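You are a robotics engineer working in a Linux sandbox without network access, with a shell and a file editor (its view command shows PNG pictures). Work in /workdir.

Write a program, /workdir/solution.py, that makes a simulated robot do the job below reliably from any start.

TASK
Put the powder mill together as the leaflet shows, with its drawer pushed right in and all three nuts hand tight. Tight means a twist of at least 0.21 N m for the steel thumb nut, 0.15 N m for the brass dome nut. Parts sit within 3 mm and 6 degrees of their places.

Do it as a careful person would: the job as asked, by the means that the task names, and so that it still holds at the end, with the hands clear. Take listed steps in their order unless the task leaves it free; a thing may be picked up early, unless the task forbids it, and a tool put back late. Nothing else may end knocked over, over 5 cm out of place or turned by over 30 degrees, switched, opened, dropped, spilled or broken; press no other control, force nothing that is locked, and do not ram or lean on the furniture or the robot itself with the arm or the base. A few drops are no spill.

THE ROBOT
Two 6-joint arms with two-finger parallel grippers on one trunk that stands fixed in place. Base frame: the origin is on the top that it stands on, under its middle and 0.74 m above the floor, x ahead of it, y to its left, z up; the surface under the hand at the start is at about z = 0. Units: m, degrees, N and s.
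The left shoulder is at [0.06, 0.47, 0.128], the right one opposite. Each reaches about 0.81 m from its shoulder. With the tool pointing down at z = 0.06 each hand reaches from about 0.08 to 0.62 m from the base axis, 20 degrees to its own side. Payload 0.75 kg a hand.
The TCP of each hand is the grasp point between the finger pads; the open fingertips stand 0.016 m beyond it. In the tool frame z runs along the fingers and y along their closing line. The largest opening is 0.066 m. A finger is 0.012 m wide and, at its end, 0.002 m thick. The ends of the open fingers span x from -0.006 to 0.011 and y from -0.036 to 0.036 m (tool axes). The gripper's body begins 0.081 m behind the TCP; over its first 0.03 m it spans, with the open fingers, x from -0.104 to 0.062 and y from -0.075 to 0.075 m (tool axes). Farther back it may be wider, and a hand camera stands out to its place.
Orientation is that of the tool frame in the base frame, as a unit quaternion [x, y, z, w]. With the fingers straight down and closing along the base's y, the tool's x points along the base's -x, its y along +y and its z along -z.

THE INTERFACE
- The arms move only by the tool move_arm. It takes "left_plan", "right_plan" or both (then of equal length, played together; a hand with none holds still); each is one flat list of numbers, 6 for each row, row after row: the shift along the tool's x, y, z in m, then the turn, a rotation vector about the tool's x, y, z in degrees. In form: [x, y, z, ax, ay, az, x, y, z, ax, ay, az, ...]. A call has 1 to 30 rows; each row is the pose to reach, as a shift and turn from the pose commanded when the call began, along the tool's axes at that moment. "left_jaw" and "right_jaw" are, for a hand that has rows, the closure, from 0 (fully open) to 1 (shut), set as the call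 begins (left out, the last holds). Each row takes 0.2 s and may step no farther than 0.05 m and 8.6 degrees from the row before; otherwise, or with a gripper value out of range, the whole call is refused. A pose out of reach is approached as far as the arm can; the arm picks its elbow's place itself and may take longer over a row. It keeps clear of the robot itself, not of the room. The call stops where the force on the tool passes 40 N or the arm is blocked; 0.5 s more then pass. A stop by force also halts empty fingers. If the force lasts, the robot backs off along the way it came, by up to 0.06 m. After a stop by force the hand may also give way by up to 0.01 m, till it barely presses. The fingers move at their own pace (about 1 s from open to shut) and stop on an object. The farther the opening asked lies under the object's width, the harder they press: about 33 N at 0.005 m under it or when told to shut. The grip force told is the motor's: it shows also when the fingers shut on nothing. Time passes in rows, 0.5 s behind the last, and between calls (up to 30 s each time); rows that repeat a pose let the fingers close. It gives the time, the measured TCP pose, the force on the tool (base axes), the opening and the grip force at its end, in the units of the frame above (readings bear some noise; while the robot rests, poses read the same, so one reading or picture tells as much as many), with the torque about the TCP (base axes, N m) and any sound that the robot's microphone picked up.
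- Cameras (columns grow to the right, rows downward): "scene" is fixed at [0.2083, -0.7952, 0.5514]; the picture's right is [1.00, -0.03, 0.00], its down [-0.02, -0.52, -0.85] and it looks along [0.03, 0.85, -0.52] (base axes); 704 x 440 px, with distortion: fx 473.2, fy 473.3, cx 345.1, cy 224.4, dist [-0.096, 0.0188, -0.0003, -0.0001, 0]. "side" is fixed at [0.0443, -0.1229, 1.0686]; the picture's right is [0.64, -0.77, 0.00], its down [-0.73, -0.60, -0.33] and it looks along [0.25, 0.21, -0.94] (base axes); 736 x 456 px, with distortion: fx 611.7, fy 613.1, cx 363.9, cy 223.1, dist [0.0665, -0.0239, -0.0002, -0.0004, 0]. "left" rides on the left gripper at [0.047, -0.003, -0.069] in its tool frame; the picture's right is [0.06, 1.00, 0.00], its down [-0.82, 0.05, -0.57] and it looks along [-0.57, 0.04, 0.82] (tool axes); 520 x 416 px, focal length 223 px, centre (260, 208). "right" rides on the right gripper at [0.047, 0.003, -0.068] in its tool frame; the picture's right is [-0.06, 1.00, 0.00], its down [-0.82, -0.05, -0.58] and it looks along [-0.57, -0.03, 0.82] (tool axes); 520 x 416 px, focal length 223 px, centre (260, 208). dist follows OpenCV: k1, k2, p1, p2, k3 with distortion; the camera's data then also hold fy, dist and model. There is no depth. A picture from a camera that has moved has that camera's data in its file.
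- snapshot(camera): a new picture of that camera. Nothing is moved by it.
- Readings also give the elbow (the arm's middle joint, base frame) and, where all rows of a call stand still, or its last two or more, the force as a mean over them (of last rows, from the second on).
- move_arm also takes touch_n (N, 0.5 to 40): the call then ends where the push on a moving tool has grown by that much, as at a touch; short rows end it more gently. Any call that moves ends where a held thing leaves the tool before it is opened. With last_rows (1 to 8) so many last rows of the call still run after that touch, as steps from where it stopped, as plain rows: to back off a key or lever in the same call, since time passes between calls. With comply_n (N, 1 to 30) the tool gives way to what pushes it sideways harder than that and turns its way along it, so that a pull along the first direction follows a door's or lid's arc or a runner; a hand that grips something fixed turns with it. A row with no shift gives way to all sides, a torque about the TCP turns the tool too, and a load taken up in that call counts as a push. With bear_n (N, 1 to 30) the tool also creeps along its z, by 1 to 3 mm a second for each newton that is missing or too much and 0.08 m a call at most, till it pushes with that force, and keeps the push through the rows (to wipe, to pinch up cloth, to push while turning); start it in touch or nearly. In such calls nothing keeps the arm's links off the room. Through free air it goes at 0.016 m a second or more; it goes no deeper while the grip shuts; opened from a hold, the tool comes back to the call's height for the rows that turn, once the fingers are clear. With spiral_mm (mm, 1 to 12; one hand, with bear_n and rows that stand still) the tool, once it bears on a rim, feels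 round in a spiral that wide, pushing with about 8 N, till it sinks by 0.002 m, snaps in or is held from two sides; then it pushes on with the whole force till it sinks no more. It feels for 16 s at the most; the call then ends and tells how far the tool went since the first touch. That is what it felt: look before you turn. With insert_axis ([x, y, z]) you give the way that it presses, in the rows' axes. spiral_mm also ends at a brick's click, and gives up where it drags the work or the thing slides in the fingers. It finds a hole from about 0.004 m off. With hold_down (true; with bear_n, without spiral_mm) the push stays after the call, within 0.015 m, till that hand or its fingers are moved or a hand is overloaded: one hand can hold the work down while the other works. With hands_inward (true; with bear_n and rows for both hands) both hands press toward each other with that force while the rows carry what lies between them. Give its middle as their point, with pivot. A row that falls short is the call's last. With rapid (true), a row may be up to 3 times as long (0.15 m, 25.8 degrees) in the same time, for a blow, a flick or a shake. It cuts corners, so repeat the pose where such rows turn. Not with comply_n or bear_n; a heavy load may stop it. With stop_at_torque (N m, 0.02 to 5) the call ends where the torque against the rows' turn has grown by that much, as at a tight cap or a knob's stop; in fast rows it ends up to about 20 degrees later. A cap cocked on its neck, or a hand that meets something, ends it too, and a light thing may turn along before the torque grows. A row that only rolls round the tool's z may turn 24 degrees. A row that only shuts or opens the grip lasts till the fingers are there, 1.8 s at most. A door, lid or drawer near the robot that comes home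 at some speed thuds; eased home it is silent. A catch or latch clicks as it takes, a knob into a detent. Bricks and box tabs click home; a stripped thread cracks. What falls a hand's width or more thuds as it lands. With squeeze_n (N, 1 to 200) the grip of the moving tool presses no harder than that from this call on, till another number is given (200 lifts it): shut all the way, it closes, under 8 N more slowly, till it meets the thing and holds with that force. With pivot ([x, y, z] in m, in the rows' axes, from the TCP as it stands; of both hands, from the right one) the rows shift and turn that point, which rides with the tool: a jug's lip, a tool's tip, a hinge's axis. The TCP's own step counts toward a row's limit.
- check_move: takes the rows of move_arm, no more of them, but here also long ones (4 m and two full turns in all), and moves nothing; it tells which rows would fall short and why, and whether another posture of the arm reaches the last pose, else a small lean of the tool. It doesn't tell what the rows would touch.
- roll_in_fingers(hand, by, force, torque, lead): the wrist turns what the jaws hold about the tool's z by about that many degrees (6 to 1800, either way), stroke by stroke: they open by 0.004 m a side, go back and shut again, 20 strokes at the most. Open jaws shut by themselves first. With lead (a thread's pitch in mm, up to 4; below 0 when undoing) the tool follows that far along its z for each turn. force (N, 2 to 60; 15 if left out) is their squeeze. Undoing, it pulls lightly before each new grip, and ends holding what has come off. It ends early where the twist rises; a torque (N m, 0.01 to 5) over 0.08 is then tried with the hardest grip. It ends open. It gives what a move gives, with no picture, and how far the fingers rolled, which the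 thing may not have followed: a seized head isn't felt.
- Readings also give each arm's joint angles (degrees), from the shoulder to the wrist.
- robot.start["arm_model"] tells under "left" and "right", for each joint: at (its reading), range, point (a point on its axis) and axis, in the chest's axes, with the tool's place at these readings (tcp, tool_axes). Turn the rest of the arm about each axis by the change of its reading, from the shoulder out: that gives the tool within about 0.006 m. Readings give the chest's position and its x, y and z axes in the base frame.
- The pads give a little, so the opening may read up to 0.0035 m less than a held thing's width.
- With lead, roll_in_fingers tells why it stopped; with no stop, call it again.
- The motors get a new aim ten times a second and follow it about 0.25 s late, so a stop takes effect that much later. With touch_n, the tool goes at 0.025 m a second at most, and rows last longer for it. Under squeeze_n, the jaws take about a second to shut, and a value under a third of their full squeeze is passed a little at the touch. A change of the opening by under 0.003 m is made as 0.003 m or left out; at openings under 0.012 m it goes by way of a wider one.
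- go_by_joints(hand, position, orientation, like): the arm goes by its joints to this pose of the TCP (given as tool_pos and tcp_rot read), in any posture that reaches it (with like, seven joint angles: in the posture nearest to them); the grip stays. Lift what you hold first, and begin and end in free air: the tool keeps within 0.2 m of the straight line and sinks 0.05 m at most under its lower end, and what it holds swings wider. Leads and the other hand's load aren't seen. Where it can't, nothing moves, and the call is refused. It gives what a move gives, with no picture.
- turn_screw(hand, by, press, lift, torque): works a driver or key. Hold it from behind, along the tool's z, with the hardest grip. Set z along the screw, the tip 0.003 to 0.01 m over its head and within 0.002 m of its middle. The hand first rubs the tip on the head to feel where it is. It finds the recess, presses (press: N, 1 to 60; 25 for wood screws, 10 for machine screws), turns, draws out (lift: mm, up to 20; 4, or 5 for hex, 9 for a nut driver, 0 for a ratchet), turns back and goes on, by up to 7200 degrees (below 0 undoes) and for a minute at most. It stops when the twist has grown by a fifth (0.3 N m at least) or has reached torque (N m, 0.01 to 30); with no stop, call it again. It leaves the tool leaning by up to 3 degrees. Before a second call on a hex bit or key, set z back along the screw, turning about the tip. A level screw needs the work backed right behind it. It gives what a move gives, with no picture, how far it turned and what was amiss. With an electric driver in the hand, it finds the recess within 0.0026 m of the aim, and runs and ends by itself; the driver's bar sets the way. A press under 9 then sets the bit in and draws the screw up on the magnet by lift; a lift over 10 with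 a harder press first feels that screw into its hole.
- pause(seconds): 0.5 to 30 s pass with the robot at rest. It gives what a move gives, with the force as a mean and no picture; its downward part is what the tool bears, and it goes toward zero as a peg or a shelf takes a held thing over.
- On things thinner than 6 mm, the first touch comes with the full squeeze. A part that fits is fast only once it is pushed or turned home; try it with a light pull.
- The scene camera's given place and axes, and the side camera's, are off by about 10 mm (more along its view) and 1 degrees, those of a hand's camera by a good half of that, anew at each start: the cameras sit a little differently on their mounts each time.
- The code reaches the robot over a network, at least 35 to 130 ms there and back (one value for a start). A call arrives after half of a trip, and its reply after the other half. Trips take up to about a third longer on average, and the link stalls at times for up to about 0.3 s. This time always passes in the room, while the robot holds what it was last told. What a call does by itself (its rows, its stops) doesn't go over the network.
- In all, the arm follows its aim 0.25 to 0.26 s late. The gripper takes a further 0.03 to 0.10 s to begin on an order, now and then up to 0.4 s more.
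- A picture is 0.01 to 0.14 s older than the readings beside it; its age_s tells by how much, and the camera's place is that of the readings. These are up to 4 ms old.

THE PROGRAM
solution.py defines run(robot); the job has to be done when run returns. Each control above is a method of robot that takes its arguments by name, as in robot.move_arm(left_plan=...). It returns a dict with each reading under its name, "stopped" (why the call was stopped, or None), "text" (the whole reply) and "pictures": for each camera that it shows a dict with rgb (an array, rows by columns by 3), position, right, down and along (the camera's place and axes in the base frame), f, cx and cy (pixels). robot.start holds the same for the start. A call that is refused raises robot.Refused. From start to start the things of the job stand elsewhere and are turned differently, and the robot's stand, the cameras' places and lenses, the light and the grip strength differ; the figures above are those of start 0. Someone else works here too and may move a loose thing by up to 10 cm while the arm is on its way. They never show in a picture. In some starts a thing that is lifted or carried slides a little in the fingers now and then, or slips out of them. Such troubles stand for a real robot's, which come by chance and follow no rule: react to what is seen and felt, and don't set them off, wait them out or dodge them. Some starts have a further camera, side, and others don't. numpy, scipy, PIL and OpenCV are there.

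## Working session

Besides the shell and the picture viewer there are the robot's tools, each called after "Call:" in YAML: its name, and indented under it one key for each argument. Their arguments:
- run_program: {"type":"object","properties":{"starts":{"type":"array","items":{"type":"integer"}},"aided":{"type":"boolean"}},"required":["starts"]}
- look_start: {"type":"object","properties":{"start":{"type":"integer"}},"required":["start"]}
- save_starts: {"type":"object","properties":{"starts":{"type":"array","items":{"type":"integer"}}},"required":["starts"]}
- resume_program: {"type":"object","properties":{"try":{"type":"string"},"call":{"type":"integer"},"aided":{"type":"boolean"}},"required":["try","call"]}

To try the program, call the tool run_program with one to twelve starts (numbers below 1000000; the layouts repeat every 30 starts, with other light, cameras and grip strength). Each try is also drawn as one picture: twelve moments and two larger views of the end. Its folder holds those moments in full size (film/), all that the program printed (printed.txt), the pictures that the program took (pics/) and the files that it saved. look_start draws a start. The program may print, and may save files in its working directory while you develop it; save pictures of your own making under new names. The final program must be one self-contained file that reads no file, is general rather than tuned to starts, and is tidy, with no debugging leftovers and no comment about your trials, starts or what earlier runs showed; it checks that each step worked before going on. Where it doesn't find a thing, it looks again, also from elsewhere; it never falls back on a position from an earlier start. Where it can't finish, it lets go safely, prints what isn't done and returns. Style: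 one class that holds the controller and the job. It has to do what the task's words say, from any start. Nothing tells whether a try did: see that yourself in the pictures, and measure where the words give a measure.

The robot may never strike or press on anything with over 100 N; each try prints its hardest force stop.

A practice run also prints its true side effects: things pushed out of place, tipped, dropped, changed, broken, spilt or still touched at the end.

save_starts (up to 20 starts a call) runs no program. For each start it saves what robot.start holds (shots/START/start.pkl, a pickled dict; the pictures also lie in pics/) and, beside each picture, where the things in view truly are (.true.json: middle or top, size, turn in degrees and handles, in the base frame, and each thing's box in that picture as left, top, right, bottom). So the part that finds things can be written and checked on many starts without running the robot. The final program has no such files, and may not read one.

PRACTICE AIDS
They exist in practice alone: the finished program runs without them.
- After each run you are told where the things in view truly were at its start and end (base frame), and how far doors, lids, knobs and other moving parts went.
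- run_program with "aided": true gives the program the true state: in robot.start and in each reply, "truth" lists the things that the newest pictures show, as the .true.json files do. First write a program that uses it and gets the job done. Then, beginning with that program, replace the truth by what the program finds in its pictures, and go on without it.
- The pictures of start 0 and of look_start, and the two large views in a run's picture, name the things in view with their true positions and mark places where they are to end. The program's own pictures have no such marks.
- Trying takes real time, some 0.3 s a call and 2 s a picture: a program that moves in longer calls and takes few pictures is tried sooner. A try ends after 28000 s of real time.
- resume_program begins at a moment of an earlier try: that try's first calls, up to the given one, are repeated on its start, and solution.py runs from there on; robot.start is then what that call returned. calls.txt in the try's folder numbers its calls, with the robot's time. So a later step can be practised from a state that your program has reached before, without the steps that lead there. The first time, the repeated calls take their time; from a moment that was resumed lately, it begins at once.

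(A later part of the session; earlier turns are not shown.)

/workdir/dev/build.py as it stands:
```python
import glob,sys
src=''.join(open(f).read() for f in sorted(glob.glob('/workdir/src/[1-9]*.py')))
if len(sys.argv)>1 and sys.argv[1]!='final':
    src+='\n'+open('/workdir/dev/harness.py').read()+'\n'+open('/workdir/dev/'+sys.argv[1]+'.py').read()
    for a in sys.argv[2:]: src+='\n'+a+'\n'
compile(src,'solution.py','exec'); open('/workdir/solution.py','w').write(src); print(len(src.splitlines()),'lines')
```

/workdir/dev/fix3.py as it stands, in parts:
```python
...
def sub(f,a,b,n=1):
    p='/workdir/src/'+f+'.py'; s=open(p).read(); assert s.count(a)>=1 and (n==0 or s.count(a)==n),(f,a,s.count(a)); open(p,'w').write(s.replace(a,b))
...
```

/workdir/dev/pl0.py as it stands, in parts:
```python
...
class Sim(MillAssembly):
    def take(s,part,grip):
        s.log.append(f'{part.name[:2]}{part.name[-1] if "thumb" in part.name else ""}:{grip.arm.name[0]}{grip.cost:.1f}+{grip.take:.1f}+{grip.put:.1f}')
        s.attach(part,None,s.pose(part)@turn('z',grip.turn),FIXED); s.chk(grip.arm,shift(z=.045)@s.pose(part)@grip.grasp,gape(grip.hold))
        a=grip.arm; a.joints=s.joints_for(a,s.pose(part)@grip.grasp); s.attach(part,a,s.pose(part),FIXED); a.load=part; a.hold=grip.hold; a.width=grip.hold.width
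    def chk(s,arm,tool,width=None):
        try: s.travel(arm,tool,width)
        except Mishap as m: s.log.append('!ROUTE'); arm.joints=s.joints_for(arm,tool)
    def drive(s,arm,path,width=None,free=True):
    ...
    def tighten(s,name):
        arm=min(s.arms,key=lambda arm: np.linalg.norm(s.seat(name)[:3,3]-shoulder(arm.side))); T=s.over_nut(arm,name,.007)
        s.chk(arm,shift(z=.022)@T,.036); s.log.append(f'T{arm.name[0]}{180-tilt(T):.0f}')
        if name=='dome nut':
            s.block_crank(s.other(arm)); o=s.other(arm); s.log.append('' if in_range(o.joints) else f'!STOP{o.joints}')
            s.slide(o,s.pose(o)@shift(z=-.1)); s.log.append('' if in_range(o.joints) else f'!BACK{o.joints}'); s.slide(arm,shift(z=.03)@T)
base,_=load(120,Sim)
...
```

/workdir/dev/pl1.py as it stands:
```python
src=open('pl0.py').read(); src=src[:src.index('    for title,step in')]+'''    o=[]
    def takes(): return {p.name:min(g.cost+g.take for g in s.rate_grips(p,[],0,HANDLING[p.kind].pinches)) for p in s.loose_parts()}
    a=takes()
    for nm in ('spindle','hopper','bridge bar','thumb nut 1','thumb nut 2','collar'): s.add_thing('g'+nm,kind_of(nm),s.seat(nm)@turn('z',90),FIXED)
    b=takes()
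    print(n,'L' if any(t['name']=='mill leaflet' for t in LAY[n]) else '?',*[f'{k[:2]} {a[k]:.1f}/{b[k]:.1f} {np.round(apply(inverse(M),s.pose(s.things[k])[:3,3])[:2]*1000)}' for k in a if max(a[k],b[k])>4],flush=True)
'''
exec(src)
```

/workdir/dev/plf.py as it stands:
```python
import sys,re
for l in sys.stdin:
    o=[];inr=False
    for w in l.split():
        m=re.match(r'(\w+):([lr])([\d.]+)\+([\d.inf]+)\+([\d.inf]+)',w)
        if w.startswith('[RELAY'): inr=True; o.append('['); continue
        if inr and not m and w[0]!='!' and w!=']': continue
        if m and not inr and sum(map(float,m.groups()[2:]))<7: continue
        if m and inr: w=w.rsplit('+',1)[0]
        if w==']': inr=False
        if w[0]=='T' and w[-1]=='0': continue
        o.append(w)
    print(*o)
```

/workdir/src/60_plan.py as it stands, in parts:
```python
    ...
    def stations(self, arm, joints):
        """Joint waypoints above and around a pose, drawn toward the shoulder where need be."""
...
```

```bash
cd /workdir/dev; sed -i 's/s.chk(grip.arm,shift(z=.045)@s.pose(part)@grip.grasp/s.chk(grip.arm,s.within_reach(grip.arm,shift(z=.045)@s.pose(part)@grip.grasp)/; s/s.chk(arm,shift(z=.022)@T,.036)/s.chk(arm,s.within_reach(arm,shift(z=.025)@T),.036)/; s/s.slide(arm,shift(z=.03)@T)/s.slide(arm,T); s.rise(arm,.03)/' pl0.py; (python pl0.py 0 > ../tmp/p0.txt & python pl0.py 1 > ../tmp/p1.txt; wait); cat ../tmp/p0.txt ../tmp/p1.txt | sort -n | sed 's/W\[[^]]*\] [0-9.]*//' | python plf.py
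```

```text
0 br:r1.0+1.2+4.9 [ cr:l6.0+1.2 ] 22s
1 [ cr:l0.0+1.0 ] Tr3 20s
2 [ br:r0.0+0.9 ] [ co:r0.0+0.7 ] [ dr:l0.0+1.0 ] [ cr:r6.0+4.1 ] 25s
3 [ ri:l0.0+0.7 ] [ dr:l0.0+1.1 ] dr:r1.5+3.9+3.9 22s
4 [ th1:l0.0+2.3 ] Tr2 21s
5 [ co:r0.0+2.3 ] [ ri:l0.5+1.1 ] 21s
6 [ co:r0.0+0.9 ] [ ri:l0.0+0.9 ] 22s
7 [ co:r0.0+4.2 ] 21s
8 th1:r1.5+4.7+2.5 20s
9 [ th1:l0.0+0.7 ] dr:r1.5+3.9+3.9 19s
10 [ br:r0.5+1.2 ] [ th1:r0.0+1.4 ] dr:l1.5+2.6+3.9 [ ri:l0.5+1.0 ] [ cr:r5.0+2.2 ] 26s
11 dr:l1.5+4.4+3.9 co:r1.0+4.3+2.4 18s
12 [ ho:l0.0+0.8 ] [ dr:l0.0+0.7 ] [ ri:l0.5+1.5 ] th1:r1.5+4.7+2.5 28s
13 [ cr:l0.0+1.1 ] dr:l1.5+2.6+3.9 ri:l0.5+1.0+8.2 20s
14 [ br:r0.0+0.9 ] [ ri:l0.0+0.7 ] 21s
15 cr:r1.0+8.6+2.1 18s
16 [ cr:r0.0+1.2 ] th1:r1.5+4.7+2.5 Tl2 21s
17 [ cr:r0.0+1.3 ] 17s
18 [ th1:r5.0+4.6 ] [ cr:l0.0+0.8 ] [ ri:l0.0+1.0 ] ho:r1.5+1.3+4.4 23s
19 dr:r1.5+2.6+3.9 17s
20 [ co:r0.0+0.7 ] [ cr:r5.5+2.1 ] 23s
21 Tr2 17s
22 [ ri:l0.0+0.9 ] dr:l1.1+4.4+2.5 cr:r2.0+2.5+2.6 22s
23 dr:r1.1+4.5+2.5 [ br:l9.0+2.8 !ROUTE ] 19s
24 [ co:r0.0+0.8 ] [ ho:l0.0+0.7 ] 20s
25 19s
26 [ ri:l0.0+1.3 ] th1:r1.5+4.7+2.4 [ cr:r5.0+1.3 ] 17s
27 [ ri:r0.0+0.7 ] [ th1:r0.0+4.2 ] cr:r0.5+4.2+3.2 Tl3 28s
28 [ th1:r0.0+0.9 ] dr:r1.5+3.1+3.9 cr:r1.0+4.5+2.5 do:r2.0+3.6+2.6 13s
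29 [ ri:r0.0+0.8 ] co:r1.5+5.8+3.5 20s
```

```bash
cd /workdir/dev; sed "s/except Mishap as m: s.log.append('!ROUTE');/except Mishap as m: print('FAIL',arm.joints,s.joints_for(arm,tool),s.pose(arm),tool,s.pose(arm.load) if arm.load else None,[(n,s.pose(t)[:3,3]) for n,t in s.things.items()],sep='\\\\n'); pickle.dump((s.relief(),),open('..\/tmp\/r.pkl','wb')); s.log.append('!ROUTE');/" pl0.py > pl1.py; python pl1.py 0 23
```

```text
FAIL
[ 44.93  23.37 103.8   51.61  28.11 103.66]
[  87.59   46.46   62.6   -28.96   37.95 -134.61]
[[ 0.13 -0.98  0.11  0.37]
 [-0.75 -0.17 -0.63  0.05]
 [ 0.64  0.   -0.77  0.05]
 [ 0.    0.    0.    1.  ]]
[[ 0.38 -0.87  0.32  0.15]
 [-0.66 -0.5  -0.56 -0.18]
 [ 0.64  0.   -0.77  0.04]
 [ 0.    0.    0.    1.  ]]
[[-0.17 -0.98  0.    0.39]
 [ 0.98 -0.17  0.   -0.01]
 [ 0.    0.    1.    0.03]
 [ 0.    0.    0.    1.  ]]
[('trunk', array([0., 0., 0.])), ('mill', array([ 0.3 , -0.05,  0.  ])), ('stand', array([0.36, 0.23, 0.  ])), ('spindle', array([ 0.3 , -0.05,  0.05])), ('leaflet 2', array([0.58, 0.65, 0.  ])), ('leaflet 1', array([ 0.58, -0.06,  0.  ])), ('drawer', array([ 0.29, -0.05,  0.01])), ('ring burr', array([ 0.3 , -0.05,  0.06])), ('hopper', array([ 0.3 , -0.05,  0.07])), ('bridge bar', array([ 0.39, -0.01,  0.03])), ('collar', array([ 0.14, -0.12,  0.  ])), ('crank', array([ 0.41, -0.27,  0.  ])), ('thumb nut 1', array([ 0.28, -0.25,  0.  ])), ('thumb nut 2', array([ 0.26, -0.36,  0.  ])), ('dome nut', array([ 0.26, -0.43,  0.  ]))]
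23 dr:l0.0+0.7+1.4 dr:r1.1+4.5+2.5 ri:l0.0+0.7+5.5 sp:l1.5+0.8+1.8 W[ 13.  16. 112.  82.  92.  52.] 0.80 ho:l2.5+1.3+2.0 [RELAY 17.7 0.18,-0.24 br:l9.0+2.8+16.7 !ROUTE ] br:r0.0+0.9+2.1 th1:r0.5+0.9+2.0 th2:r0.0+0.7+1.2 Tl0 Tr0 co:r0.0+0.8+2.1 cr:r0.0+0.9+2.0 do:r0.0+0.7+2.1 Tr0   14s
```

```bash
cd /workdir/dev; python - <<'E'
from fix3 import sub
sub('60_plan','''        stations = [*self.stations(arm, arm.joints), *self.stations(arm, goal)]
''','''        stations = [station for joints in np.linspace(arm.joints, goal, 3) for station in self.stations(arm, joints)]
''')
E
python pl0.py 0 23 15; python build.py t12 "MAXCALLS=1000"
```

```text
23 dr:l0.0+0.7+1.4 dr:r1.1+4.5+2.5 ri:l0.0+0.7+5.5 sp:l1.5+0.8+1.8 W[ 13.  16. 112.  82.  92.  52.] 0.80 ho:l2.5+1.3+2.0 [RELAY 17.7 0.18,-0.24 br:l9.0+2.8+16.7 !ROUTE ] br:r0.0+0.9+2.1 th1:r0.5+0.9+2.0 th2:r0.0+0.7+1.2 Tl0 Tr0 co:r0.0+0.8+2.1 cr:r0.0+0.9+2.0 do:r0.0+0.7+2.1 Tr0   16s
15 dr:r0.0+1.0+1.5 dr:r1.1+1.3+2.6 ri:r0.0+1.9+4.1 sp:r1.5+1.3+1.2 W[38. 37. 75. 92. 71. 68.] 0.89 ho:r2.5+1.5+1.7 br:r0.0+0.7+4.1 th1:r0.0+1.4+2.0 th2:r0.0+0.7+2.0 Tr0 Tr0 co:r0.0+0.7+2.0 cr:r1.0+8.6+2.1 do:r0.0+0.7+2.0 Tr0   14s
1970 lines
```

```bash
cd /workdir/dev; python - <<'E'
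from fix3 import sub
sub('60_plan','''        stations = [station for joints in np.linspace(arm.joints, goal, 3) for station in self.stations(arm, joints)]
''','''        stations = [*self.stations(arm, arm.joints), *self.stations(arm, goal)]
''')
E
sed "s/except Mishap as m: s.log.append('!ROUTE');/except Mishap as m: g=s.joints_for(arm,tool); print('FAIL',body_room(arm.side,g),len(list(s.stations(arm,g))),len(list(s.stations(arm,arm.joints))),[[clearance(grown(s.relief(hand=s.other(arm))),apply(s.tool(arm,j),P)) for j in (arm.joints,g,*list(s.stations(arm,arm.joints))[:6],*list(s.stations(arm,g))[:6])] for P in (gripper_points(arm.width),apply(s.held(arm),arm.load.shape.skin))],list(s.stations(arm,g))[:6],list(s.stations(arm,arm.joints))[:6]); s.log.append('!ROUTE');/" pl0.py > pl1.py; python pl1.py 0 23
```

```text
FAIL 0.046112075195437405 27 30 [[0.014, 0.022, 0.014, 0.022, 0.022, 0.022, 0.022, 0.022, 0.022, 0.022, 0.022, 0.022, 0.022, 0.022], [0.004, 0.022, 0.004, 0.022, 0.022, 0.022, 0.022, 0.022, 0.022, 0.022, 0.022, 0.022, 0.022, 0.022]] [array([  87.59,   44.99,   61.38,  -27.39,   40.32, -136.62]), array([  87.59,   43.16,   58.88,  -25.28,   44.2 , -139.48]), array([  87.59,   41.54,   54.11,  -22.86,   50.04, -143.03]), array([  87.59,   41.28,   45.01,  -20.38,   58.74, -147.27]), array([  87.79,   37.31,   40.55,  -19.04,   66.74, -150.26]), array([  88.2 ,   31.07,   37.56,  -18.28,   75.62, -152.98])] [array([ 44.93,  21.19, 102.79,  47.27,  30.19, 108.63]), array([ 44.93,  18.25, 100.81,  41.73,  33.7 , 115.15]), array([ 44.93,  15.  ,  97.3 ,  35.96,  38.98, 122.31]), array([ 44.93,  12.09,  91.47,  30.73,  46.29, 129.4 ]), array([ 44.93,  10.46,  82.15,  26.49,  55.91, 136.13]), array([ 44.93,  11.57,  67.18,  23.39,  68.5 , 142.72])]
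23 dr:l0.0+0.7+1.4 dr:r1.1+4.5+2.5 ri:l0.0+0.7+5.5 sp:l1.5+0.8+1.8 W[ 13.  16. 112.  82.  92.  52.] 0.80 ho:l2.5+1.3+2.0 [RELAY 17.7 0.18,-0.24 br:l9.0+2.8+16.7 !ROUTE ] br:r0.0+0.9+2.1 th1:r0.5+0.9+2.0 th2:r0.0+0.7+1.2 Tl0 Tr0 co:r0.0+0.8+2.1 cr:r0.0+0.9+2.0 do:r0.0+0.7+2.1 Tr0   16s
```

```bash
cd /workdir/dev; python - <<'E'
from fix3 import sub
sub('60_plan','''            for _ in range(250):
                before = dijkstra(length, indices=0, return_predecessors=True)[1]
                if before[1] < 0:
                    break
''','''            while (before := dijkstra(length, indices=0, return_predecessors=True)[1])[1] >= 0:
''')
E
python pl0.py 0 23;  python build.py t12 "MAXCALLS=1000"
```

```text
23 dr:l0.0+0.7+1.4 dr:r1.1+4.5+2.5 ri:l0.0+0.7+5.5 sp:l1.5+0.8+1.8 W[ 13.  16. 112.  82.  92.  52.] 0.80 ho:l2.5+1.3+2.0 [RELAY 17.7 0.18,-0.24 br:l9.0+2.8+16.7 !ROUTE ] br:r0.0+0.9+2.1 th1:r0.5+0.9+2.0 th2:r0.0+0.7+1.2 Tl0 Tr0 co:r0.0+0.8+2.1 cr:r0.0+0.9+2.0 do:r0.0+0.7+2.1 Tr0   16s
1967 lines
```

```bash
cd /workdir/dev; python - <<'E'
from fix3 import sub
sub('60_plan','(0.02, 0.05, 0.09, 0.14, 0.2, 0.27)','(0.02, 0.05, 0.09, 0.14, 0.2, 0.27, 0.35)')
E
python pl0.py 0 23;  python build.py t12 "MAXCALLS=1000"
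```

```text
23 dr:l0.0+0.7+1.4 dr:r1.1+4.5+2.5 ri:l0.0+0.7+5.5 sp:l1.5+0.8+1.8 W[ 13.  16. 112.  82.  92.  52.] 0.80 ho:l2.5+1.3+2.0 [RELAY 17.7 0.18,-0.24 br:l9.0+2.8+16.7 ] br:r0.0+0.9+2.1 th1:r0.5+0.9+2.0 th2:r0.0+0.7+1.2 Tl0 Tr0 co:r0.0+0.8+2.1 cr:r0.0+0.9+2.0 do:r0.0+0.7+2.1 Tr0   14s
1967 lines
```

Call:
run_program:
  starts: [43,44,45,46,47,48,49,50,51,52,53,54]
  aided: true

```text
start 43: the program ran to its end; ended at 486 s after 290 calls; force stops 0; side effects: none; picture: runs/031_start43/film.png
truly, at the start (base frame, m): powder drawer middle [0.117, 0.146, 0.017], turned -139.0 degrees; ring burr middle [0.294, 0.326, 0.011], turned -37.0 degrees; burr spindle middle [0.372, 0.207, 0.078], turned -98.0 degrees; brass hopper middle [0.316, 0.062, 0.027], turned 132.0 degrees; green bridge bar middle [0.203, -0.213, 0.006], turned 176.0 degrees; cream spacer collar middle [0.196, -0.371, 0.009], turned -119.0 degrees; red crank middle [0.119, -0.004, 0.022], turned -120.0 degrees; steel thumb nut middle [0.334, -0.202, 0.007], turned -42.0 degrees; steel thumb nut middle [0.337, -0.277, 0.007], turned -12.0 degrees; brass dome nut middle [0.443, -0.377, 0.011], turned -155.0 degrees; mill leaflet middle [0.547, -0.007, 0.133], turned -102.0 degrees; red spring clip middle [0.287, 0.391, 0.016], turned -91.0 degrees; red spring clip middle [0.381, 0.378, 0.016], turned -103.0 degrees
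truly, at the end (base frame, m): powder drawer middle [0.238, -0.053, 0.025], turned -96.0 degrees; ring burr middle [0.294, 0.326, 0.011], turned -37.0 degrees; burr spindle middle [0.372, 0.207, 0.078], turned -98.0 degrees; brass hopper middle [0.316, 0.062, 0.027], turned 132.0 degrees; green bridge bar middle [0.203, -0.213, 0.006], turned 176.0 degrees; cream spacer collar middle [0.196, -0.371, 0.009], turned -119.0 degrees; red crank middle [0.216, 0.191, 0.022], turned 121.0 degrees; steel thumb nut middle [0.334, -0.202, 0.007], turned -42.0 degrees; steel thumb nut middle [0.337, -0.277, 0.007], turned -12.0 degrees; brass dome nut middle [0.443, -0.377, 0.011], turned -155.0 degrees; red spring clip middle [0.287, 0.391, 0.016], turned -91.0 degrees; pale mould half middle [0.355, 0.473, 0.023], turned -3.0 degrees; red spring clip middle [0.381, 0.378, 0.016], turned -103.0 degrees; mill leaflet middle [0.547, -0.007, 0.133], turned -102.0 degrees; mould leaflet middle [0.63, 0.61, 0.133], turned -98.0 degrees
#102 push the drawer in: the fingers missed the drawer
#137 push the drawer in: the fingers missed the drawer
#174 push the drawer in: the drawer slipped out of the fingers
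#210 push the drawer in: the fingers missed the drawer
#249 push the drawer in: the fingers missed the drawer
#286 push the drawer in: the fingers missed the drawer
calls 290 steps 3 wall 805 cpu 157 {'go_by_joints': (14, 12), 'snapshot': (100, 64), 'move_arm': (176, 417)}

start 44: the program ran to its end; ended at 1052 s after 763 calls; force stops 1, the hardest at 47 N; side effects: none; picture: runs/031_start44/film.png
truly, at the start (base frame, m): powder drawer middle [0.161, 0.021, 0.017], turned -156.0 degrees; ring burr middle [0.198, 0.133, 0.011], turned 119.0 degrees; burr spindle middle [0.351, 0.176, 0.078], turned -89.0 degrees; brass hopper middle [0.324, 0.028, 0.027], turned -114.0 degrees; green bridge bar middle [0.132, -0.132, 0.006], turned -46.0 degrees; cream spacer collar middle [0.284, -0.417, 0.009], turned -79.0 degrees; red crank middle [0.391, -0.433, 0.022], turned -121.0 degrees; steel thumb nut middle [0.099, -0.236, 0.007], turned 112.0 degrees; steel thumb nut middle [0.344, -0.311, 0.007], turned -78.0 degrees; brass dome nut middle [0.452, -0.312, 0.011], turned 152.0 degrees; pale mould half middle [0.295, 0.436, 0.023], turned 6.0 degrees; red spring clip middle [0.335, 0.346, 0.016], turned -94.0 degrees; red spring clip middle [0.24, 0.345, 0.016], turned -82.0 degrees; mould leaflet middle [0.546, 0.613, 0.133], turned -89.0 degrees; mill leaflet middle [0.593, -0.096, 0.133], turned -89.0 degrees; dark mould half middle [0.291, 0.786, 0.023], turned -3.0 degrees
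truly, at the end (base frame, m): powder drawer middle [0.297, -0.099, 0.025], turned -90.0 degrees; ring burr middle [0.314, -0.1, 0.073], turned 92.0 degrees; burr spindle middle [0.314, -0.099, 0.12], turned 88.0 degrees; brass hopper middle [0.315, -0.1, 0.097], turned 11.0 degrees; green bridge bar middle [0.315, -0.098, 0.136], turned -90.0 degrees; cream spacer collar middle [0.314, -0.099, 0.151], turned -50.0 degrees; red crank middle [0.282, -0.119, 0.182], turned -147.0 degrees; steel thumb nut middle [0.314, -0.047, 0.149], turned 87.0 degrees; steel thumb nut middle [0.315, -0.151, 0.149], turned -77.0 degrees; brass dome nut middle [0.314, -0.099, 0.189], turned 27.0 degrees; pale mould half middle [0.295, 0.436, 0.023], turned 6.0 degrees; red spring clip middle [0.335, 0.346, 0.016], turned -94.0 degrees; red spring clip middle [0.24, 0.345, 0.016], turned -82.0 degrees; mould leaflet middle [0.546, 0.613, 0.133], turned -89.0 degrees; dark mould half middle [0.291, 0.786, 0.023], turned -3.0 degrees
#56 start the drawer: the right arm fell short: stopped in row 1 (right hand): the force on the tool passed its limit at 47 N (
#222 put in the spindle: the fingers missed the spindle
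calls 763 steps 18 wall 1809 cpu 113 {'go_by_joints': (12, 18), 'snapshot': (177, 115), 'move_arm': (574, 1387)}

start 45: the program ran to its end; ended at 1065 s after 766 calls; force stops 0; side effects: none; picture: runs/031_start45/film.png
truly, at the start (base frame, m): powder drawer middle [0.163, -0.126, 0.017], turned -93.0 degrees; ring burr middle [0.4, 0.002, 0.011], turned 53.0 degrees; burr spindle middle [0.313, 0.098, 0.078], turned -77.0 degrees; brass hopper middle [0.19, 0.078, 0.027], turned 21.0 degrees; green bridge bar middle [0.256, -0.446, 0.006], turned -1.0 degrees; cream spacer collar middle [0.48, -0.546, 0.009], turned -177.0 degrees; red crank middle [0.418, -0.133, 0.022], turned -91.0 degrees; steel thumb nut middle [0.333, -0.325, 0.007], turned -153.0 degrees; steel thumb nut middle [0.46, -0.392, 0.007], turned 70.0 degrees; brass dome nut middle [0.407, -0.549, 0.011], turned -163.0 degrees; mould leaflet middle [0.411, 0.566, 0.133], turned -77.0 degrees; pale mould half middle [0.203, 0.34, 0.023], turned 18.0 degrees; red spring clip middle [0.261, 0.26, 0.016], turned -82.0 degrees; red spring clip middle [0.168, 0.24, 0.016], turned -70.0 degrees; dark mould half middle [0.126, 0.682, 0.023], turned 9.0 degrees
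truly, at the end (base frame, m): powder drawer middle [0.317, -0.183, 0.025], turned -78.0 degrees; ring burr middle [0.334, -0.179, 0.073], turned -159.0 degrees; burr spindle middle [0.334, -0.18, 0.12], turned -21.0 degrees; brass hopper middle [0.334, -0.179, 0.097], turned -137.0 degrees; green bridge bar middle [0.334, -0.179, 0.136], turned -77.0 degrees; cream spacer collar middle [0.333, -0.18, 0.151], turned -91.0 degrees; red crank middle [0.306, -0.207, 0.182], turned -136.0 degrees; steel thumb nut middle [0.345, -0.23, 0.149], turned -35.0 degrees; steel thumb nut middle [0.323, -0.129, 0.149], turned 108.0 degrees; brass dome nut middle [0.333, -0.181, 0.189], turned -32.0 degrees; mould leaflet middle [0.411, 0.566, 0.133], turned -77.0 degrees; pale mould half middle [0.203, 0.34, 0.023], turned 18.0 degrees; red spring clip middle [0.261, 0.26, 0.016], turned -82.0 degrees; red spring clip middle [0.168, 0.24, 0.016], turned -70.0 degrees
#194 put in the hopper: the fingers missed the hopper
#241 put in the hopper: the hopper slipped out of the fingers
calls 766 steps 18 wall 1826 cpu 106 {'go_by_joints': (12, 16), 'snapshot': (175, 111), 'move_arm': (579, 1462)}

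start 46: the program ran to its end; ended at 1121 s after 867 calls; force stops 0; side effects: none; picture: runs/031_start46/film.png
truly, at the start (base frame, m): powder drawer middle [0.238, 0.164, 0.017], turned 176.0 degrees; ring burr middle [0.451, 0.328, 0.011], turned 104.0 degrees; burr spindle middle [0.342, 0.291, 0.078], turned -82.0 degrees; brass hopper middle [0.112, 0.132, 0.027], turned 149.0 degrees; green bridge bar middle [0.131, -0.197, 0.006], turned 23.0 degrees; cream spacer collar middle [0.479, -0.087, 0.009], turned -157.0 degrees; red crank middle [0.186, -0.069, 0.022], turned -120.0 degrees; steel thumb nut middle [0.293, -0.08, 0.007], turned 173.0 degrees; steel thumb nut middle [0.426, -0.188, 0.007], turned -90.0 degrees; brass dome nut middle [0.486, -0.242, 0.011], turned 5.0 degrees; mill leaflet middle [0.609, 0.047, 0.133], turned -82.0 degrees; red spring clip middle [0.304, 0.458, 0.016], turned -87.0 degrees; red spring clip middle [0.21, 0.445, 0.016], turned -75.0 degrees
truly, at the end (base frame, m): powder drawer middle [0.323, 0.011, 0.025], turned -82.0 degrees; ring burr middle [0.34, 0.013, 0.073], turned 37.0 degrees; burr spindle middle [0.339, 0.014, 0.12], turned 94.0 degrees; brass hopper middle [0.341, 0.013, 0.097], turned 24.0 degrees; green bridge bar middle [0.34, 0.014, 0.136], turned -82.0 degrees; cream spacer collar middle [0.339, 0.014, 0.151], turned -137.0 degrees; red crank middle [0.31, -0.01, 0.182], turned -141.0 degrees; steel thumb nut middle [0.333, 0.065, 0.149], turned 154.0 degrees; steel thumb nut middle [0.347, -0.038, 0.149], turned -78.0 degrees; brass dome nut middle [0.339, 0.013, 0.189], turned -174.0 degrees; red spring clip middle [0.304, 0.458, 0.016], turned -87.0 degrees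; pale mould half middle [0.253, 0.542, 0.023], turned 13.0 degrees; red spring clip middle [0.21, 0.445, 0.016], turned -75.0 degrees; mould leaflet middle [0.48, 0.749, 0.133], turned -82.0 degrees
calls 867 steps 18 wall 1928 cpu 80 {'go_by_joints': (12, 28), 'snapshot': (183, 121), 'move_arm': (672, 1542)}

start 47: the program ran to its end; ended at 1100 s after 777 calls; force stops 0; side effects: none; picture: runs/031_start47/film.png
truly, at the start (base frame, m): powder drawer middle [0.187, 0.044, 0.017], turned 103.0 degrees; ring burr middle [0.442, -0.092, 0.011], turned -120.0 degrees; burr spindle middle [0.365, 0.209, 0.078], turned -86.0 degrees; brass hopper middle [0.378, 0.106, 0.027], turned 180.0 degrees; green bridge bar middle [0.26, -0.232, 0.006], turned 14.0 degrees; cream spacer collar middle [0.465, -0.255, 0.009], turned 96.0 degrees; red crank middle [0.181, -0.078, 0.022], turned 114.0 degrees; steel thumb nut middle [0.313, -0.165, 0.007], turned -88.0 degrees; steel thumb nut middle [0.36, -0.244, 0.007], turned 3.0 degrees; brass dome nut middle [0.354, -0.301, 0.011], turned -16.0 degrees; mill leaflet middle [0.621, -0.048, 0.133], turned -86.0 degrees; red spring clip middle [0.243, 0.37, 0.016], turned -79.0 degrees; red spring clip middle [0.338, 0.377, 0.016], turned -91.0 degrees
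truly, at the end (base frame, m): powder drawer middle [0.329, -0.069, 0.025], turned -86.0 degrees; ring burr middle [0.346, -0.069, 0.073], turned 1.0 degrees; burr spindle middle [0.346, -0.068, 0.12], turned 150.0 degrees; brass hopper middle [0.346, -0.07, 0.097], turned -79.0 degrees; green bridge bar middle [0.346, -0.068, 0.136], turned -86.0 degrees; cream spacer collar middle [0.346, -0.068, 0.151], turned 82.0 degrees; red crank middle [0.315, -0.09, 0.182], turned -144.0 degrees; steel thumb nut middle [0.342, -0.017, 0.149], turned 159.0 degrees; steel thumb nut middle [0.35, -0.12, 0.149], turned 99.0 degrees; brass dome nut middle [0.345, -0.068, 0.189], turned 88.0 degrees; pale mould half middle [0.292, 0.464, 0.023], turned 9.0 degrees; red spring clip middle [0.338, 0.377, 0.016], turned -91.0 degrees; red spring clip middle [0.243, 0.37, 0.016], turned -79.0 degrees; mould leaflet middle [0.53, 0.658, 0.133], turned -86.0 degrees; dark mould half middle [0.265, 0.813, 0.023], turned 0.0 degrees
#229 put in the hopper: the fingers missed the hopper
calls 777 steps 18 wall 1864 cpu 89 {'go_by_joints': (12, 22), 'snapshot': (171, 116), 'move_arm': (594, 1480)}

start 48: the program ran to its end; ended at 1050 s after 787 calls; force stops 0; side effects: none; picture: runs/031_start48/film.png
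truly, at the start (base frame, m): powder drawer middle [0.237, 0.096, 0.017], turned 93.0 degrees; ring burr middle [0.268, 0.228, 0.011], turned 47.0 degrees; burr spindle middle [0.365, 0.215, 0.078], turned -89.0 degrees; brass hopper middle [0.44, -0.016, 0.027], turned -156.0 degrees; green bridge bar middle [0.071, -0.213, 0.006], turned 161.0 degrees; cream spacer collar middle [0.276, -0.269, 0.009], turned -27.0 degrees; red crank middle [0.16, -0.006, 0.022], turned 59.0 degrees; steel thumb nut middle [0.214, -0.087, 0.007], turned 83.0 degrees; steel thumb nut middle [0.2, -0.196, 0.007], turned 51.0 degrees; brass dome nut middle [0.477, -0.304, 0.011], turned 94.0 degrees; mill leaflet middle [0.616, -0.047, 0.133], turned -88.0 degrees; red spring clip middle [0.251, 0.382, 0.016], turned -82.0 degrees; red spring clip middle [0.346, 0.385, 0.016], turned -94.0 degrees
truly, at the end (base frame, m): powder drawer middle [0.314, -0.062, 0.025], turned -88.0 degrees; ring burr middle [0.331, -0.061, 0.073], turned 124.0 degrees; burr spindle middle [0.332, -0.061, 0.12], turned 63.0 degrees; brass hopper middle [0.332, -0.062, 0.097], turned 86.0 degrees; green bridge bar middle [0.332, -0.062, 0.136], turned 91.0 degrees; cream spacer collar middle [0.332, -0.061, 0.151], turned -10.0 degrees; red crank middle [0.071, 0.088, 0.013], turned 113.0 degrees; steel thumb nut middle [0.331, -0.009, 0.149], turned -43.0 degrees; steel thumb nut middle [0.333, -0.113, 0.149], turned 38.0 degrees; brass dome nut middle [0.477, -0.304, 0.011], turned 94.0 degrees; pale mould half middle [0.304, 0.474, 0.023], turned 6.0 degrees; red spring clip middle [0.346, 0.385, 0.016], turned -94.0 degrees; red spring clip middle [0.251, 0.382, 0.016], turned -82.0 degrees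; mould leaflet middle [0.553, 0.655, 0.133], turned -89.0 degrees
#625 put in the crank: the crank slipped out of the fingers
#656 put in the crank: the crank is not where it was
#688 put in the crank: the crank is not where it was
#720 put in the crank: the crank is not where it was
#751 put in the crank: the crank is not where it was
#783 put in the crank: the crank is not where it was
calls 787 steps 13 wall 1587 cpu 135 {'go_by_joints': (22, 22), 'snapshot': (207, 118), 'move_arm': (558, 1167)}

start 49: the program ran to its end; ended at 1288 s after 985 calls; force stops 1, the hardest at 40 N; side effects: none; picture: runs/031_start49/film.png
truly, at the start (base frame, m): powder drawer middle [0.238, 0.171, 0.017], turned -179.0 degrees; ring burr middle [0.464, 0.301, 0.011], turned 81.0 degrees; burr spindle middle [0.366, 0.302, 0.078], turned -94.0 degrees; brass hopper middle [0.419, 0.089, 0.027], turned -9.0 degrees; green bridge bar middle [0.133, -0.068, 0.006], turned 174.0 degrees; cream spacer collar middle [0.432, -0.156, 0.009], turned -84.0 degrees; red crank middle [0.129, -0.219, 0.022], turned 115.0 degrees; steel thumb nut middle [0.349, -0.113, 0.007], turned -81.0 degrees; steel thumb nut middle [0.212, -0.137, 0.007], turned 177.0 degrees; brass dome nut middle [0.201, -0.321, 0.011], turned -11.0 degrees; mill leaflet middle [0.582, 0.009, 0.133], turned -94.0 degrees; red spring clip middle [0.364, 0.473, 0.016], turned -99.0 degrees; red spring clip middle [0.269, 0.48, 0.016], turned -87.0 degrees
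truly, at the end (base frame, m): powder drawer middle [0.288, 0.033, 0.025], turned -94.0 degrees; ring burr middle [0.305, 0.031, 0.073], turned 10.0 degrees; burr spindle middle [0.305, 0.031, 0.12], turned -159.0 degrees; brass hopper middle [0.305, 0.03, 0.097], turned -60.0 degrees; green bridge bar middle [0.304, 0.031, 0.136], turned -94.0 degrees; cream spacer collar middle [0.305, 0.031, 0.151], turned -56.0 degrees; red crank middle [0.271, 0.014, 0.183], turned -154.0 degrees; steel thumb nut middle [0.309, 0.083, 0.149], turned -157.0 degrees; steel thumb nut middle [0.3, -0.021, 0.149], turned 175.0 degrees; brass dome nut middle [0.305, 0.031, 0.189], turned 86.0 degrees; red spring clip middle [0.269, 0.48, 0.016], turned -87.0 degrees; red spring clip middle [0.364, 0.473, 0.016], turned -99.0 degrees; pale mould half middle [0.332, 0.565, 0.023], turned 1.0 degrees; mould leaflet middle [0.597, 0.72, 0.133], turned -94.0 degrees
#246 put in the ring burr: the left arm fell short: stopped in row 1 (left hand): the force on the tool passed its limit at 40 
#396 put in the hopper: the fingers missed the hopper
calls 985 steps 18 wall 2110 cpu 113 {'go_by_joints': (13, 18), 'snapshot': (216, 139), 'move_arm': (756, 1695)}

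start 50: the program ran to its end; ended at 980 s after 702 calls; force stops 0; side effects: none; picture: runs/031_start50/film.png
truly, at the start (base frame, m): powder drawer middle [0.206, -0.108, 0.017], turned -74.0 degrees; ring burr middle [0.156, -0.04, 0.011], turned 172.0 degrees; burr spindle middle [0.33, 0.022, 0.078], turned -78.0 degrees; brass hopper middle [0.402, -0.069, 0.027], turned 102.0 degrees; green bridge bar middle [0.274, -0.406, 0.006], turned -155.0 degrees; cream spacer collar middle [0.192, -0.286, 0.009], turned 120.0 degrees; red crank middle [0.444, -0.277, 0.022], turned -107.0 degrees; steel thumb nut middle [0.402, -0.404, 0.007], turned -46.0 degrees; steel thumb nut middle [0.512, -0.423, 0.007], turned 135.0 degrees; brass dome nut middle [0.569, -0.476, 0.011], turned 159.0 degrees; mould leaflet middle [0.434, 0.489, 0.133], turned -78.0 degrees; dark mould half middle [0.15, 0.608, 0.023], turned 8.0 degrees; pale mould half middle [0.223, 0.266, 0.023], turned 17.0 degrees; piercing pin middle [0.191, 0.714, 0.042], turned -78.0 degrees; piercing pin middle [0.116, 0.698, 0.042], turned -78.0 degrees; red spring clip middle [0.28, 0.186, 0.016], turned -83.0 degrees
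truly, at the end (base frame, m): powder drawer middle [0.331, -0.258, 0.025], turned -79.0 degrees; ring burr middle [0.348, -0.255, 0.073], turned 169.0 degrees; burr spindle middle [0.347, -0.255, 0.12], turned -83.0 degrees; brass hopper middle [0.348, -0.254, 0.097], turned 108.0 degrees; green bridge bar middle [0.348, -0.254, 0.136], turned 102.0 degrees; cream spacer collar middle [0.347, -0.255, 0.151], turned 129.0 degrees; red crank middle [0.319, -0.28, 0.182], turned -138.0 degrees; steel thumb nut middle [0.358, -0.306, 0.149], turned 32.0 degrees; steel thumb nut middle [0.337, -0.204, 0.149], turned -139.0 degrees; brass dome nut middle [0.347, -0.255, 0.189], turned 168.0 degrees; mould leaflet middle [0.434, 0.489, 0.133], turned -78.0 degrees; dark mould half middle [0.15, 0.608, 0.023], turned 8.0 degrees; pale mould half middle [0.223, 0.266, 0.023], turned 17.0 degrees; piercing pin middle [0.191, 0.714, 0.042], turned -78.0 degrees; red spring clip middle [0.28, 0.186, 0.016], turned -83.0 degrees; red spring clip middle [0.187, 0.166, 0.016], turned -71.0 degrees
calls 702 steps 18 wall 1784 cpu 73 {'go_by_joints': (11, 19), 'snapshot': (149, 100), 'move_arm': (542, 1459)}

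start 51: the program ran to its end; ended at 1010 s after 724 calls; force stops 0; side effects: none; picture: runs/031_start51/film.png
truly, at the start (base frame, m): powder drawer middle [0.224, 0.119, 0.017], turned 39.0 degrees; ring burr middle [0.533, 0.253, 0.011], turned -45.0 degrees; burr spindle middle [0.396, 0.258, 0.078], turned -92.0 degrees; brass hopper middle [0.458, -0.029, 0.027], turned 80.0 degrees; green bridge bar middle [0.361, -0.342, 0.006], turned -131.0 degrees; cream spacer collar middle [0.105, -0.022, 0.009], turned -106.0 degrees; red crank middle [0.148, -0.26, 0.022], turned 39.0 degrees; steel thumb nut middle [0.417, -0.125, 0.007], turned -12.0 degrees; steel thumb nut middle [0.292, -0.149, 0.007], turned -90.0 degrees; brass dome nut middle [0.458, -0.199, 0.011], turned 114.0 degrees; mill leaflet middle [0.629, -0.021, 0.133], turned -93.0 degrees; red spring clip middle [0.294, 0.432, 0.016], turned -85.0 degrees
truly, at the end (base frame, m): powder drawer middle [0.328, -0.014, 0.025], turned -93.0 degrees; ring burr middle [0.346, -0.015, 0.073], turned -108.0 degrees; burr spindle middle [0.345, -0.015, 0.12], turned -96.0 degrees; brass hopper middle [0.346, -0.015, 0.097], turned 129.0 degrees; green bridge bar middle [0.345, -0.015, 0.136], turned 88.0 degrees; cream spacer collar middle [0.345, -0.015, 0.151], turned 109.0 degrees; red crank middle [0.311, -0.033, 0.182], turned -152.0 degrees; steel thumb nut middle [0.343, -0.067, 0.149], turned 88.0 degrees; steel thumb nut middle [0.347, 0.037, 0.149], turned -76.0 degrees; brass dome nut middle [0.344, -0.015, 0.189], turned -128.0 degrees; red spring clip middle [0.294, 0.432, 0.016], turned -85.0 degrees; pale mould half middle [0.353, 0.52, 0.023],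 turned 3.0 degrees; red spring clip middle [0.388, 0.429, 0.016], turned -97.0 degrees; mould leaflet middle [0.613, 0.684, 0.133], turned -92.0 degrees
calls 724 steps 18 wall 1724 cpu 71 {'go_by_joints': (10, 20), 'snapshot': (147, 101), 'move_arm': (567, 1386)}

start 52: the program ran to its end; ended at 1139 s after 828 calls; force stops 0; side effects: none; picture: runs/031_start52/film.png
truly, at the start (base frame, m): powder drawer middle [0.257, 0.174, 0.017], turned -154.0 degrees; ring burr middle [0.117, 0.027, 0.011], turned -3.0 degrees; burr spindle middle [0.338, 0.267, 0.078], turned -88.0 degrees; brass hopper middle [0.184, 0.337, 0.027], turned -125.0 degrees; green bridge bar middle [0.088, -0.102, 0.006], turned 0.0 degrees; cream spacer collar middle [0.47, -0.29, 0.009], turned 122.0 degrees; red crank middle [0.199, -0.368, 0.022], turned 45.0 degrees; steel thumb nut middle [0.215, -0.117, 0.007], turned 19.0 degrees; steel thumb nut middle [0.37, -0.231, 0.007], turned 179.0 degrees; brass dome nut middle [0.558, -0.301, 0.011], turned -130.0 degrees; mill leaflet middle [0.511, 0.049, 0.133], turned -98.0 degrees; red spring clip middle [0.223, 0.434, 0.016], turned -81.0 degrees; red spring clip middle [0.318, 0.437, 0.016], turned -93.0 degrees
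truly, at the end (base frame, m): powder drawer middle [0.289, -0.009, 0.025], turned -89.0 degrees; ring burr middle [0.307, -0.01, 0.073], turned -28.0 degrees; burr spindle middle [0.306, -0.009, 0.12], turned -94.0 degrees; brass hopper middle [0.307, -0.01, 0.097], turned 126.0 degrees; green bridge bar middle [0.306, -0.009, 0.136], turned -89.0 degrees; cream spacer collar middle [0.306, -0.009, 0.151], turned 150.0 degrees; red crank middle [0.273, -0.029, 0.182], turned -149.0 degrees; steel thumb nut middle [0.304, 0.043, 0.149], turned 19.0 degrees; steel thumb nut middle [0.308, -0.061, 0.149], turned -102.0 degrees; brass dome nut middle [0.305, -0.01, 0.189], turned -140.0 degrees; red spring clip middle [0.318, 0.437, 0.016], turned -93.0 degrees; pale mould half middle [0.276, 0.526, 0.023], turned 7.0 degrees; mould leaflet middle [0.523, 0.708, 0.133], turned -88.0 degrees
#214 put in the hopper: the hopper is not where it was
#251 put in the hopper: the fingers missed the hopper
#286 put in the hopper: the fingers missed the hopper
calls 828 steps 18 wall 1921 cpu 119 {'go_by_joints': (17, 24), 'snapshot': (192, 120), 'move_arm': (619, 1494)}

start 53: the program ran to its end; ended at 1087 s after 805 calls; force stops 0; side effects: none; picture: runs/031_start53/film.png
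truly, at the start (base frame, m): powder drawer middle [0.151, 0.01, 0.017], turned 17.0 degrees; ring burr middle [0.089, 0.194, 0.011], turned 95.0 degrees; burr spindle middle [0.357, 0.227, 0.078], turned -93.0 degrees; brass hopper middle [0.366, 0.122, 0.027], turned -94.0 degrees; green bridge bar middle [0.386, -0.013, 0.006], turned 100.0 degrees; cream spacer collar middle [0.143, -0.118, 0.009], turned -45.0 degrees; red crank middle [0.42, -0.305, 0.022], turned -70.0 degrees; steel thumb nut middle [0.285, -0.246, 0.007], turned -20.0 degrees; steel thumb nut middle [0.264, -0.358, 0.007], turned 147.0 degrees; brass dome nut middle [0.256, -0.43, 0.011], turned 60.0 degrees; mill leaflet middle [0.582, -0.059, 0.133], turned -93.0 degrees; red spring clip middle [0.255, 0.402, 0.016], turned -86.0 degrees; red spring clip middle [0.35, 0.397, 0.016], turned -98.0 degrees
truly, at the end (base frame, m): powder drawer middle [0.287, -0.046, 0.025], turned -93.0 degrees; ring burr middle [0.304, -0.046, 0.073], turned 63.0 degrees; burr spindle middle [0.303, -0.046, 0.12], turned -159.0 degrees; brass hopper middle [0.305, -0.047, 0.097], turned 8.0 degrees; green bridge bar middle [0.304, -0.045, 0.136], turned 87.0 degrees; cream spacer collar middle [0.303, -0.046, 0.151], turned -81.0 degrees; red crank middle [0.269, -0.063, 0.182], turned -154.0 degrees; steel thumb nut middle [0.306, 0.006, 0.149], turned -11.0 degrees; steel thumb nut middle [0.302, -0.098, 0.149], turned 160.0 degrees; brass dome nut middle [0.303, -0.046, 0.189], turned -17.0 degrees; pale mould half middle [0.315, 0.489, 0.023], turned 2.0 degrees; red spring clip middle [0.255, 0.402, 0.016], turned -86.0 degrees; red spring clip middle [0.35, 0.397, 0.016], turned -98.0 degrees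; mould leaflet middle [0.576, 0.652, 0.133], turned -93.0 degrees
#95 put in the ring burr: the ring burr is not where it was
#225 put in the hopper: the fingers missed the hopper
calls 805 steps 18 wall 1832 cpu 112 {'go_by_joints': (13, 19), 'snapshot': (178, 102), 'move_arm': (614, 1435)}

start 54: the program ran to its end; ended at 958 s after 700 calls; force stops 0; side effects: none; picture: runs/031_start54/film.png
truly, at the start (base frame, m): powder drawer middle [0.237, -0.034, 0.017], turned -14.0 degrees; ring burr middle [0.13, -0.054, 0.011], turned 171.0 degrees; burr spindle middle [0.322, 0.115, 0.078], turned -80.0 degrees; brass hopper middle [0.435, 0.193, 0.027], turned -114.0 degrees; green bridge bar middle [0.34, -0.483, 0.006], turned 16.0 degrees; cream spacer collar middle [0.182, -0.183, 0.009], turned -131.0 degrees; red crank middle [0.446, -0.365, 0.022], turned 122.0 degrees; steel thumb nut middle [0.438, -0.181, 0.007], turned 39.0 degrees; steel thumb nut middle [0.371, -0.349, 0.007], turned 103.0 degrees; brass dome nut middle [0.39, -0.527, 0.011], turned 119.0 degrees; mould leaflet middle [0.444, 0.577, 0.133], turned -80.0 degrees; pale mould half middle [0.224, 0.362, 0.023], turned 15.0 degrees; red spring clip middle [0.278, 0.28, 0.016], turned -85.0 degrees; red spring clip middle [0.185, 0.264, 0.016], turned -73.0 degrees; dark mould half middle [0.165, 0.708, 0.023], turned 6.0 degrees; piercing pin middle [0.21, 0.811, 0.042], turned -80.0 degrees
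truly, at the end (base frame, m): powder drawer middle [0.311, -0.166, 0.025], turned -80.0 degrees; ring burr middle [0.328, -0.162, 0.073], turned 167.0 degrees; burr spindle middle [0.328, -0.163, 0.12], turned 155.0 degrees; brass hopper middle [0.329, -0.162, 0.097], turned -127.0 degrees; green bridge bar middle [0.329, -0.162, 0.136], turned -80.0 degrees; cream spacer collar middle [0.328, -0.163, 0.151], turned -176.0 degrees; red crank middle [0.299, -0.187, 0.182], turned -140.0 degrees; steel thumb nut middle [0.337, -0.214, 0.149], turned 111.0 degrees; steel thumb nut middle [0.32, -0.112, 0.149], turned 127.0 degrees; brass dome nut middle [0.328, -0.163, 0.189], turned 82.0 degrees; mould leaflet middle [0.444, 0.577, 0.133], turned -80.0 degrees; pale mould half middle [0.224, 0.362, 0.023], turned 15.0 degrees; red spring clip middle [0.278, 0.28, 0.016], turned -85.0 degrees; red spring clip middle [0.185, 0.264, 0.016], turned -73.0 degrees; dark mould half middle [0.165, 0.708, 0.023], turned 6.0 degrees; piercing pin middle [0.21, 0.811, 0.042], turned -80.0 degrees
#31 start the drawer: the collar is not where it was
calls 700 steps 18 wall 1737 cpu 95 {'go_by_joints': (12, 17), 'snapshot': (159, 97), 'move_arm': (529, 1385)}
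```

```bash
cd /workdir/runs; echo "### 43"; awk '/===== push the drawer/{f=1} f{print}' 031_start43/log.txt | grep -v -E "located|^push|fit mill" | head -34 | cut -c1-170; for s in 45 47 49 52 53; do echo "### $s"; grep -B5 -m1 "!!.*missed the hopper" 031_start$s/log.txt | cut -c1-170; done
```

```text
### 43
===== push the drawer in # 91
 take drawer right pinch [-59.    0.   18.8] cost 1.5+3.9+3.9
  #95 fit drawer True a=[0.65 0.64] d=[-6.5 -1.   0.4  0.1  0.1  0.7]
    settle 1 err [-0.5  0.5 -1. ] rot 0.2 elbow 92
  #97 fit drawer True a=[0.61 0.61] d=[-1.5 -1.4  0.2  0.   0.   0.6]
    settle 4 err [-0.7  0.4 -0.2] rot 0.4 elbow 95
!! #102 push the drawer in: the fingers missed the drawer
 take drawer right pinch [-59.    0.   18.8] cost 1.5+10.2+3.9
  #133 fit drawer True a=[0.65 0.65] d=[ 3.5  0.6 -0.2  0.  -0.1  1.2]
    settle 1 err [-0.9  0.3 -1. ] rot 0.5 elbow 94
  #135 fit drawer True a=[0.61 0.6 ] d=[-0.  -0.8  0.3  0.   0.   0.1]
    settle 1 err [-0.5  0.7  0.2] rot 0.4 elbow 96
!! #137 push the drawer in: the fingers missed the drawer
 take drawer right pinch [-59.    0.   18.8] cost 2.1+5.9+3.9
  #167 fit drawer True a=[0.66] d=[ 2.7 -0.8  0.2  0.   0.   0.7]
    settle 2 err [ 0.2 -1.  -1.1] rot 1.0 elbow 95
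  #170 fit drawer True a=[0.45 0.5 ] d=[ 2.7 -0.2  0.4  0.   0.1  0.4]
    settle 1 err [ 0.7 -0.7  0.7] rot 0.5 elbow 98
  taken w 0.014 true [-63.8  -1.7   8. ] y4 t0 est [-66.3  -1.    7.7] y4 t0.0
  #173 fit drawer True a=[0.48 0.58 0.56] d=[-0.2 -1.1  1.4  2.1  0.   1.1]
     load true [-63.8  -1.7   8. ] y4 t0 est [-65.   -4.9   8.7] y4 t2.0 w 0.014
  #174 move_arm {'stopped': 'stopped in row 3 (right hand): the held thing left the tool; the commanded pose is now the measured one'}
  let go drawer w 0.0
!! #174 push the drawer in: the drawer slipped out of the fingers
 take drawer right pinch [-59.    0.   18.8] cost 1.6+3.1+3.9
  #204 fit drawer True a=[0.6 0.6] d=[ 1.3  2.9 -0.1 -0.  -0.   0.8]
    settle 3 err [ 0.4  0.  -1.6] rot 0.5 elbow 96
  #208 fit drawer True a=[0.56 0.56] d=[-0.3 -0.7  0.1 -0.  -0.  -0.3]
    settle 1 err [ 0.7  0.1 -0.1] rot 0.4 elbow 98
!! #210 push the drawer in: the fingers missed the drawer
 take drawer right pinch [-59.    0.   18.8] cost 3.3+3.1+3.9
  #241 fit drawer True a=[0.6  0.61] d=[ 4.   0.4  0.3 -0.   0.   1.4]
    settle 5 err [-0.4 -0.7 -1.3] rot 1.9 elbow 97
  #247 fit drawer True a=[0.55 0.56] d=[-0.8 -1.6  0.2 -0.   0.  -0.1]
### 45
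 take hopper right pinch [ 0.  41.4 46. ] cost 2.5+1.5+1.7
  #187 fit hopper True a=[0.84] d=[ 0.6 -0.8 -0.1 -0.  -0.   0. ]
    settle 1 err [ 0.7 -0.7 -0.6] rot 0.3 elbow 64
  #189 fit hopper True a=[0.81] d=[ 0.  -0.1  0.1 -0.   0.  -0. ]
    settle 4 err [-0.5  0.5  0.3] rot 0.3 elbow 65
!! #194 put in the hopper: the fingers missed the hopper
### 47
 take hopper left pinch [ 0.  41.4 46. ] cost 2.5+1.4+1.9
  #220 fit hopper True a=[0.86] d=[ 0.1 -0.4 -0.2 -0.   0.  -0. ]
    settle 2 err [ 1.  -0.  -0.5] rot 0.2 elbow 90
  #223 fit hopper True a=[0.85] d=[ 0.1  0.1 -0.1  0.   0.  -0. ]
    settle 5 err [-1.3  1.   0.6] rot 0.6 elbow 91
!! #229 put in the hopper: the fingers missed the hopper
### 49
  #385 fit mill True a=[0.61] d=[-2.2 -0.1 -0.4  0.1  0.4 -0.1]
  #385 fit hopper True a=[0.88] d=[ 0.2 -0.4 -0.2 -0.   0.   0. ]
    settle 5 err [-0.3  0.7 -3.5] rot 1.7 elbow 103
  #391 fit hopper True a=[0.9] d=[-0.   0.4  0.4  0.1 -0.  -0.1]
    settle 4 err [0.2 0.1 0.8] rot 1.7 elbow 104
!! #396 put in the hopper: the fingers missed the hopper
### 52
 take hopper left pinch [ 0.  41.4 46. ] cost 2.0+0.7+2.5
  #245 fit hopper True a=[0.86] d=[ 0.2 -0.4  0.2 -0.   0.   0. ]
    settle 2 err [ 0.7 -0.9 -0. ] rot 1.4 elbow 116
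  #248 fit hopper True a=[0.85] d=[ 0.2 -0.4  0.1 -0.   0.   0. ]
    settle 2 err [-0.2  0.3 -1.8] rot 1.1 elbow 116
!! #251 put in the hopper: the fingers missed the hopper
### 53
 take hopper left pinch [ 0.  41.4 46. ] cost 2.5+1.3+1.9
  #217 fit hopper True a=[0.84] d=[-0.1 -0.1 -0.1 -0.   0.  -0. ]
    settle 3 err [-0.1  0.7 -1.8] rot 0.7 elbow 96
  #221 fit hopper True a=[0.84] d=[ 0.  0. -0.  0.  0.  0.]
    settle 3 err [-0.8  0.5  1.2] rot 1.5 elbow 96
!! #225 put in the hopper: the fingers missed the hopper
```

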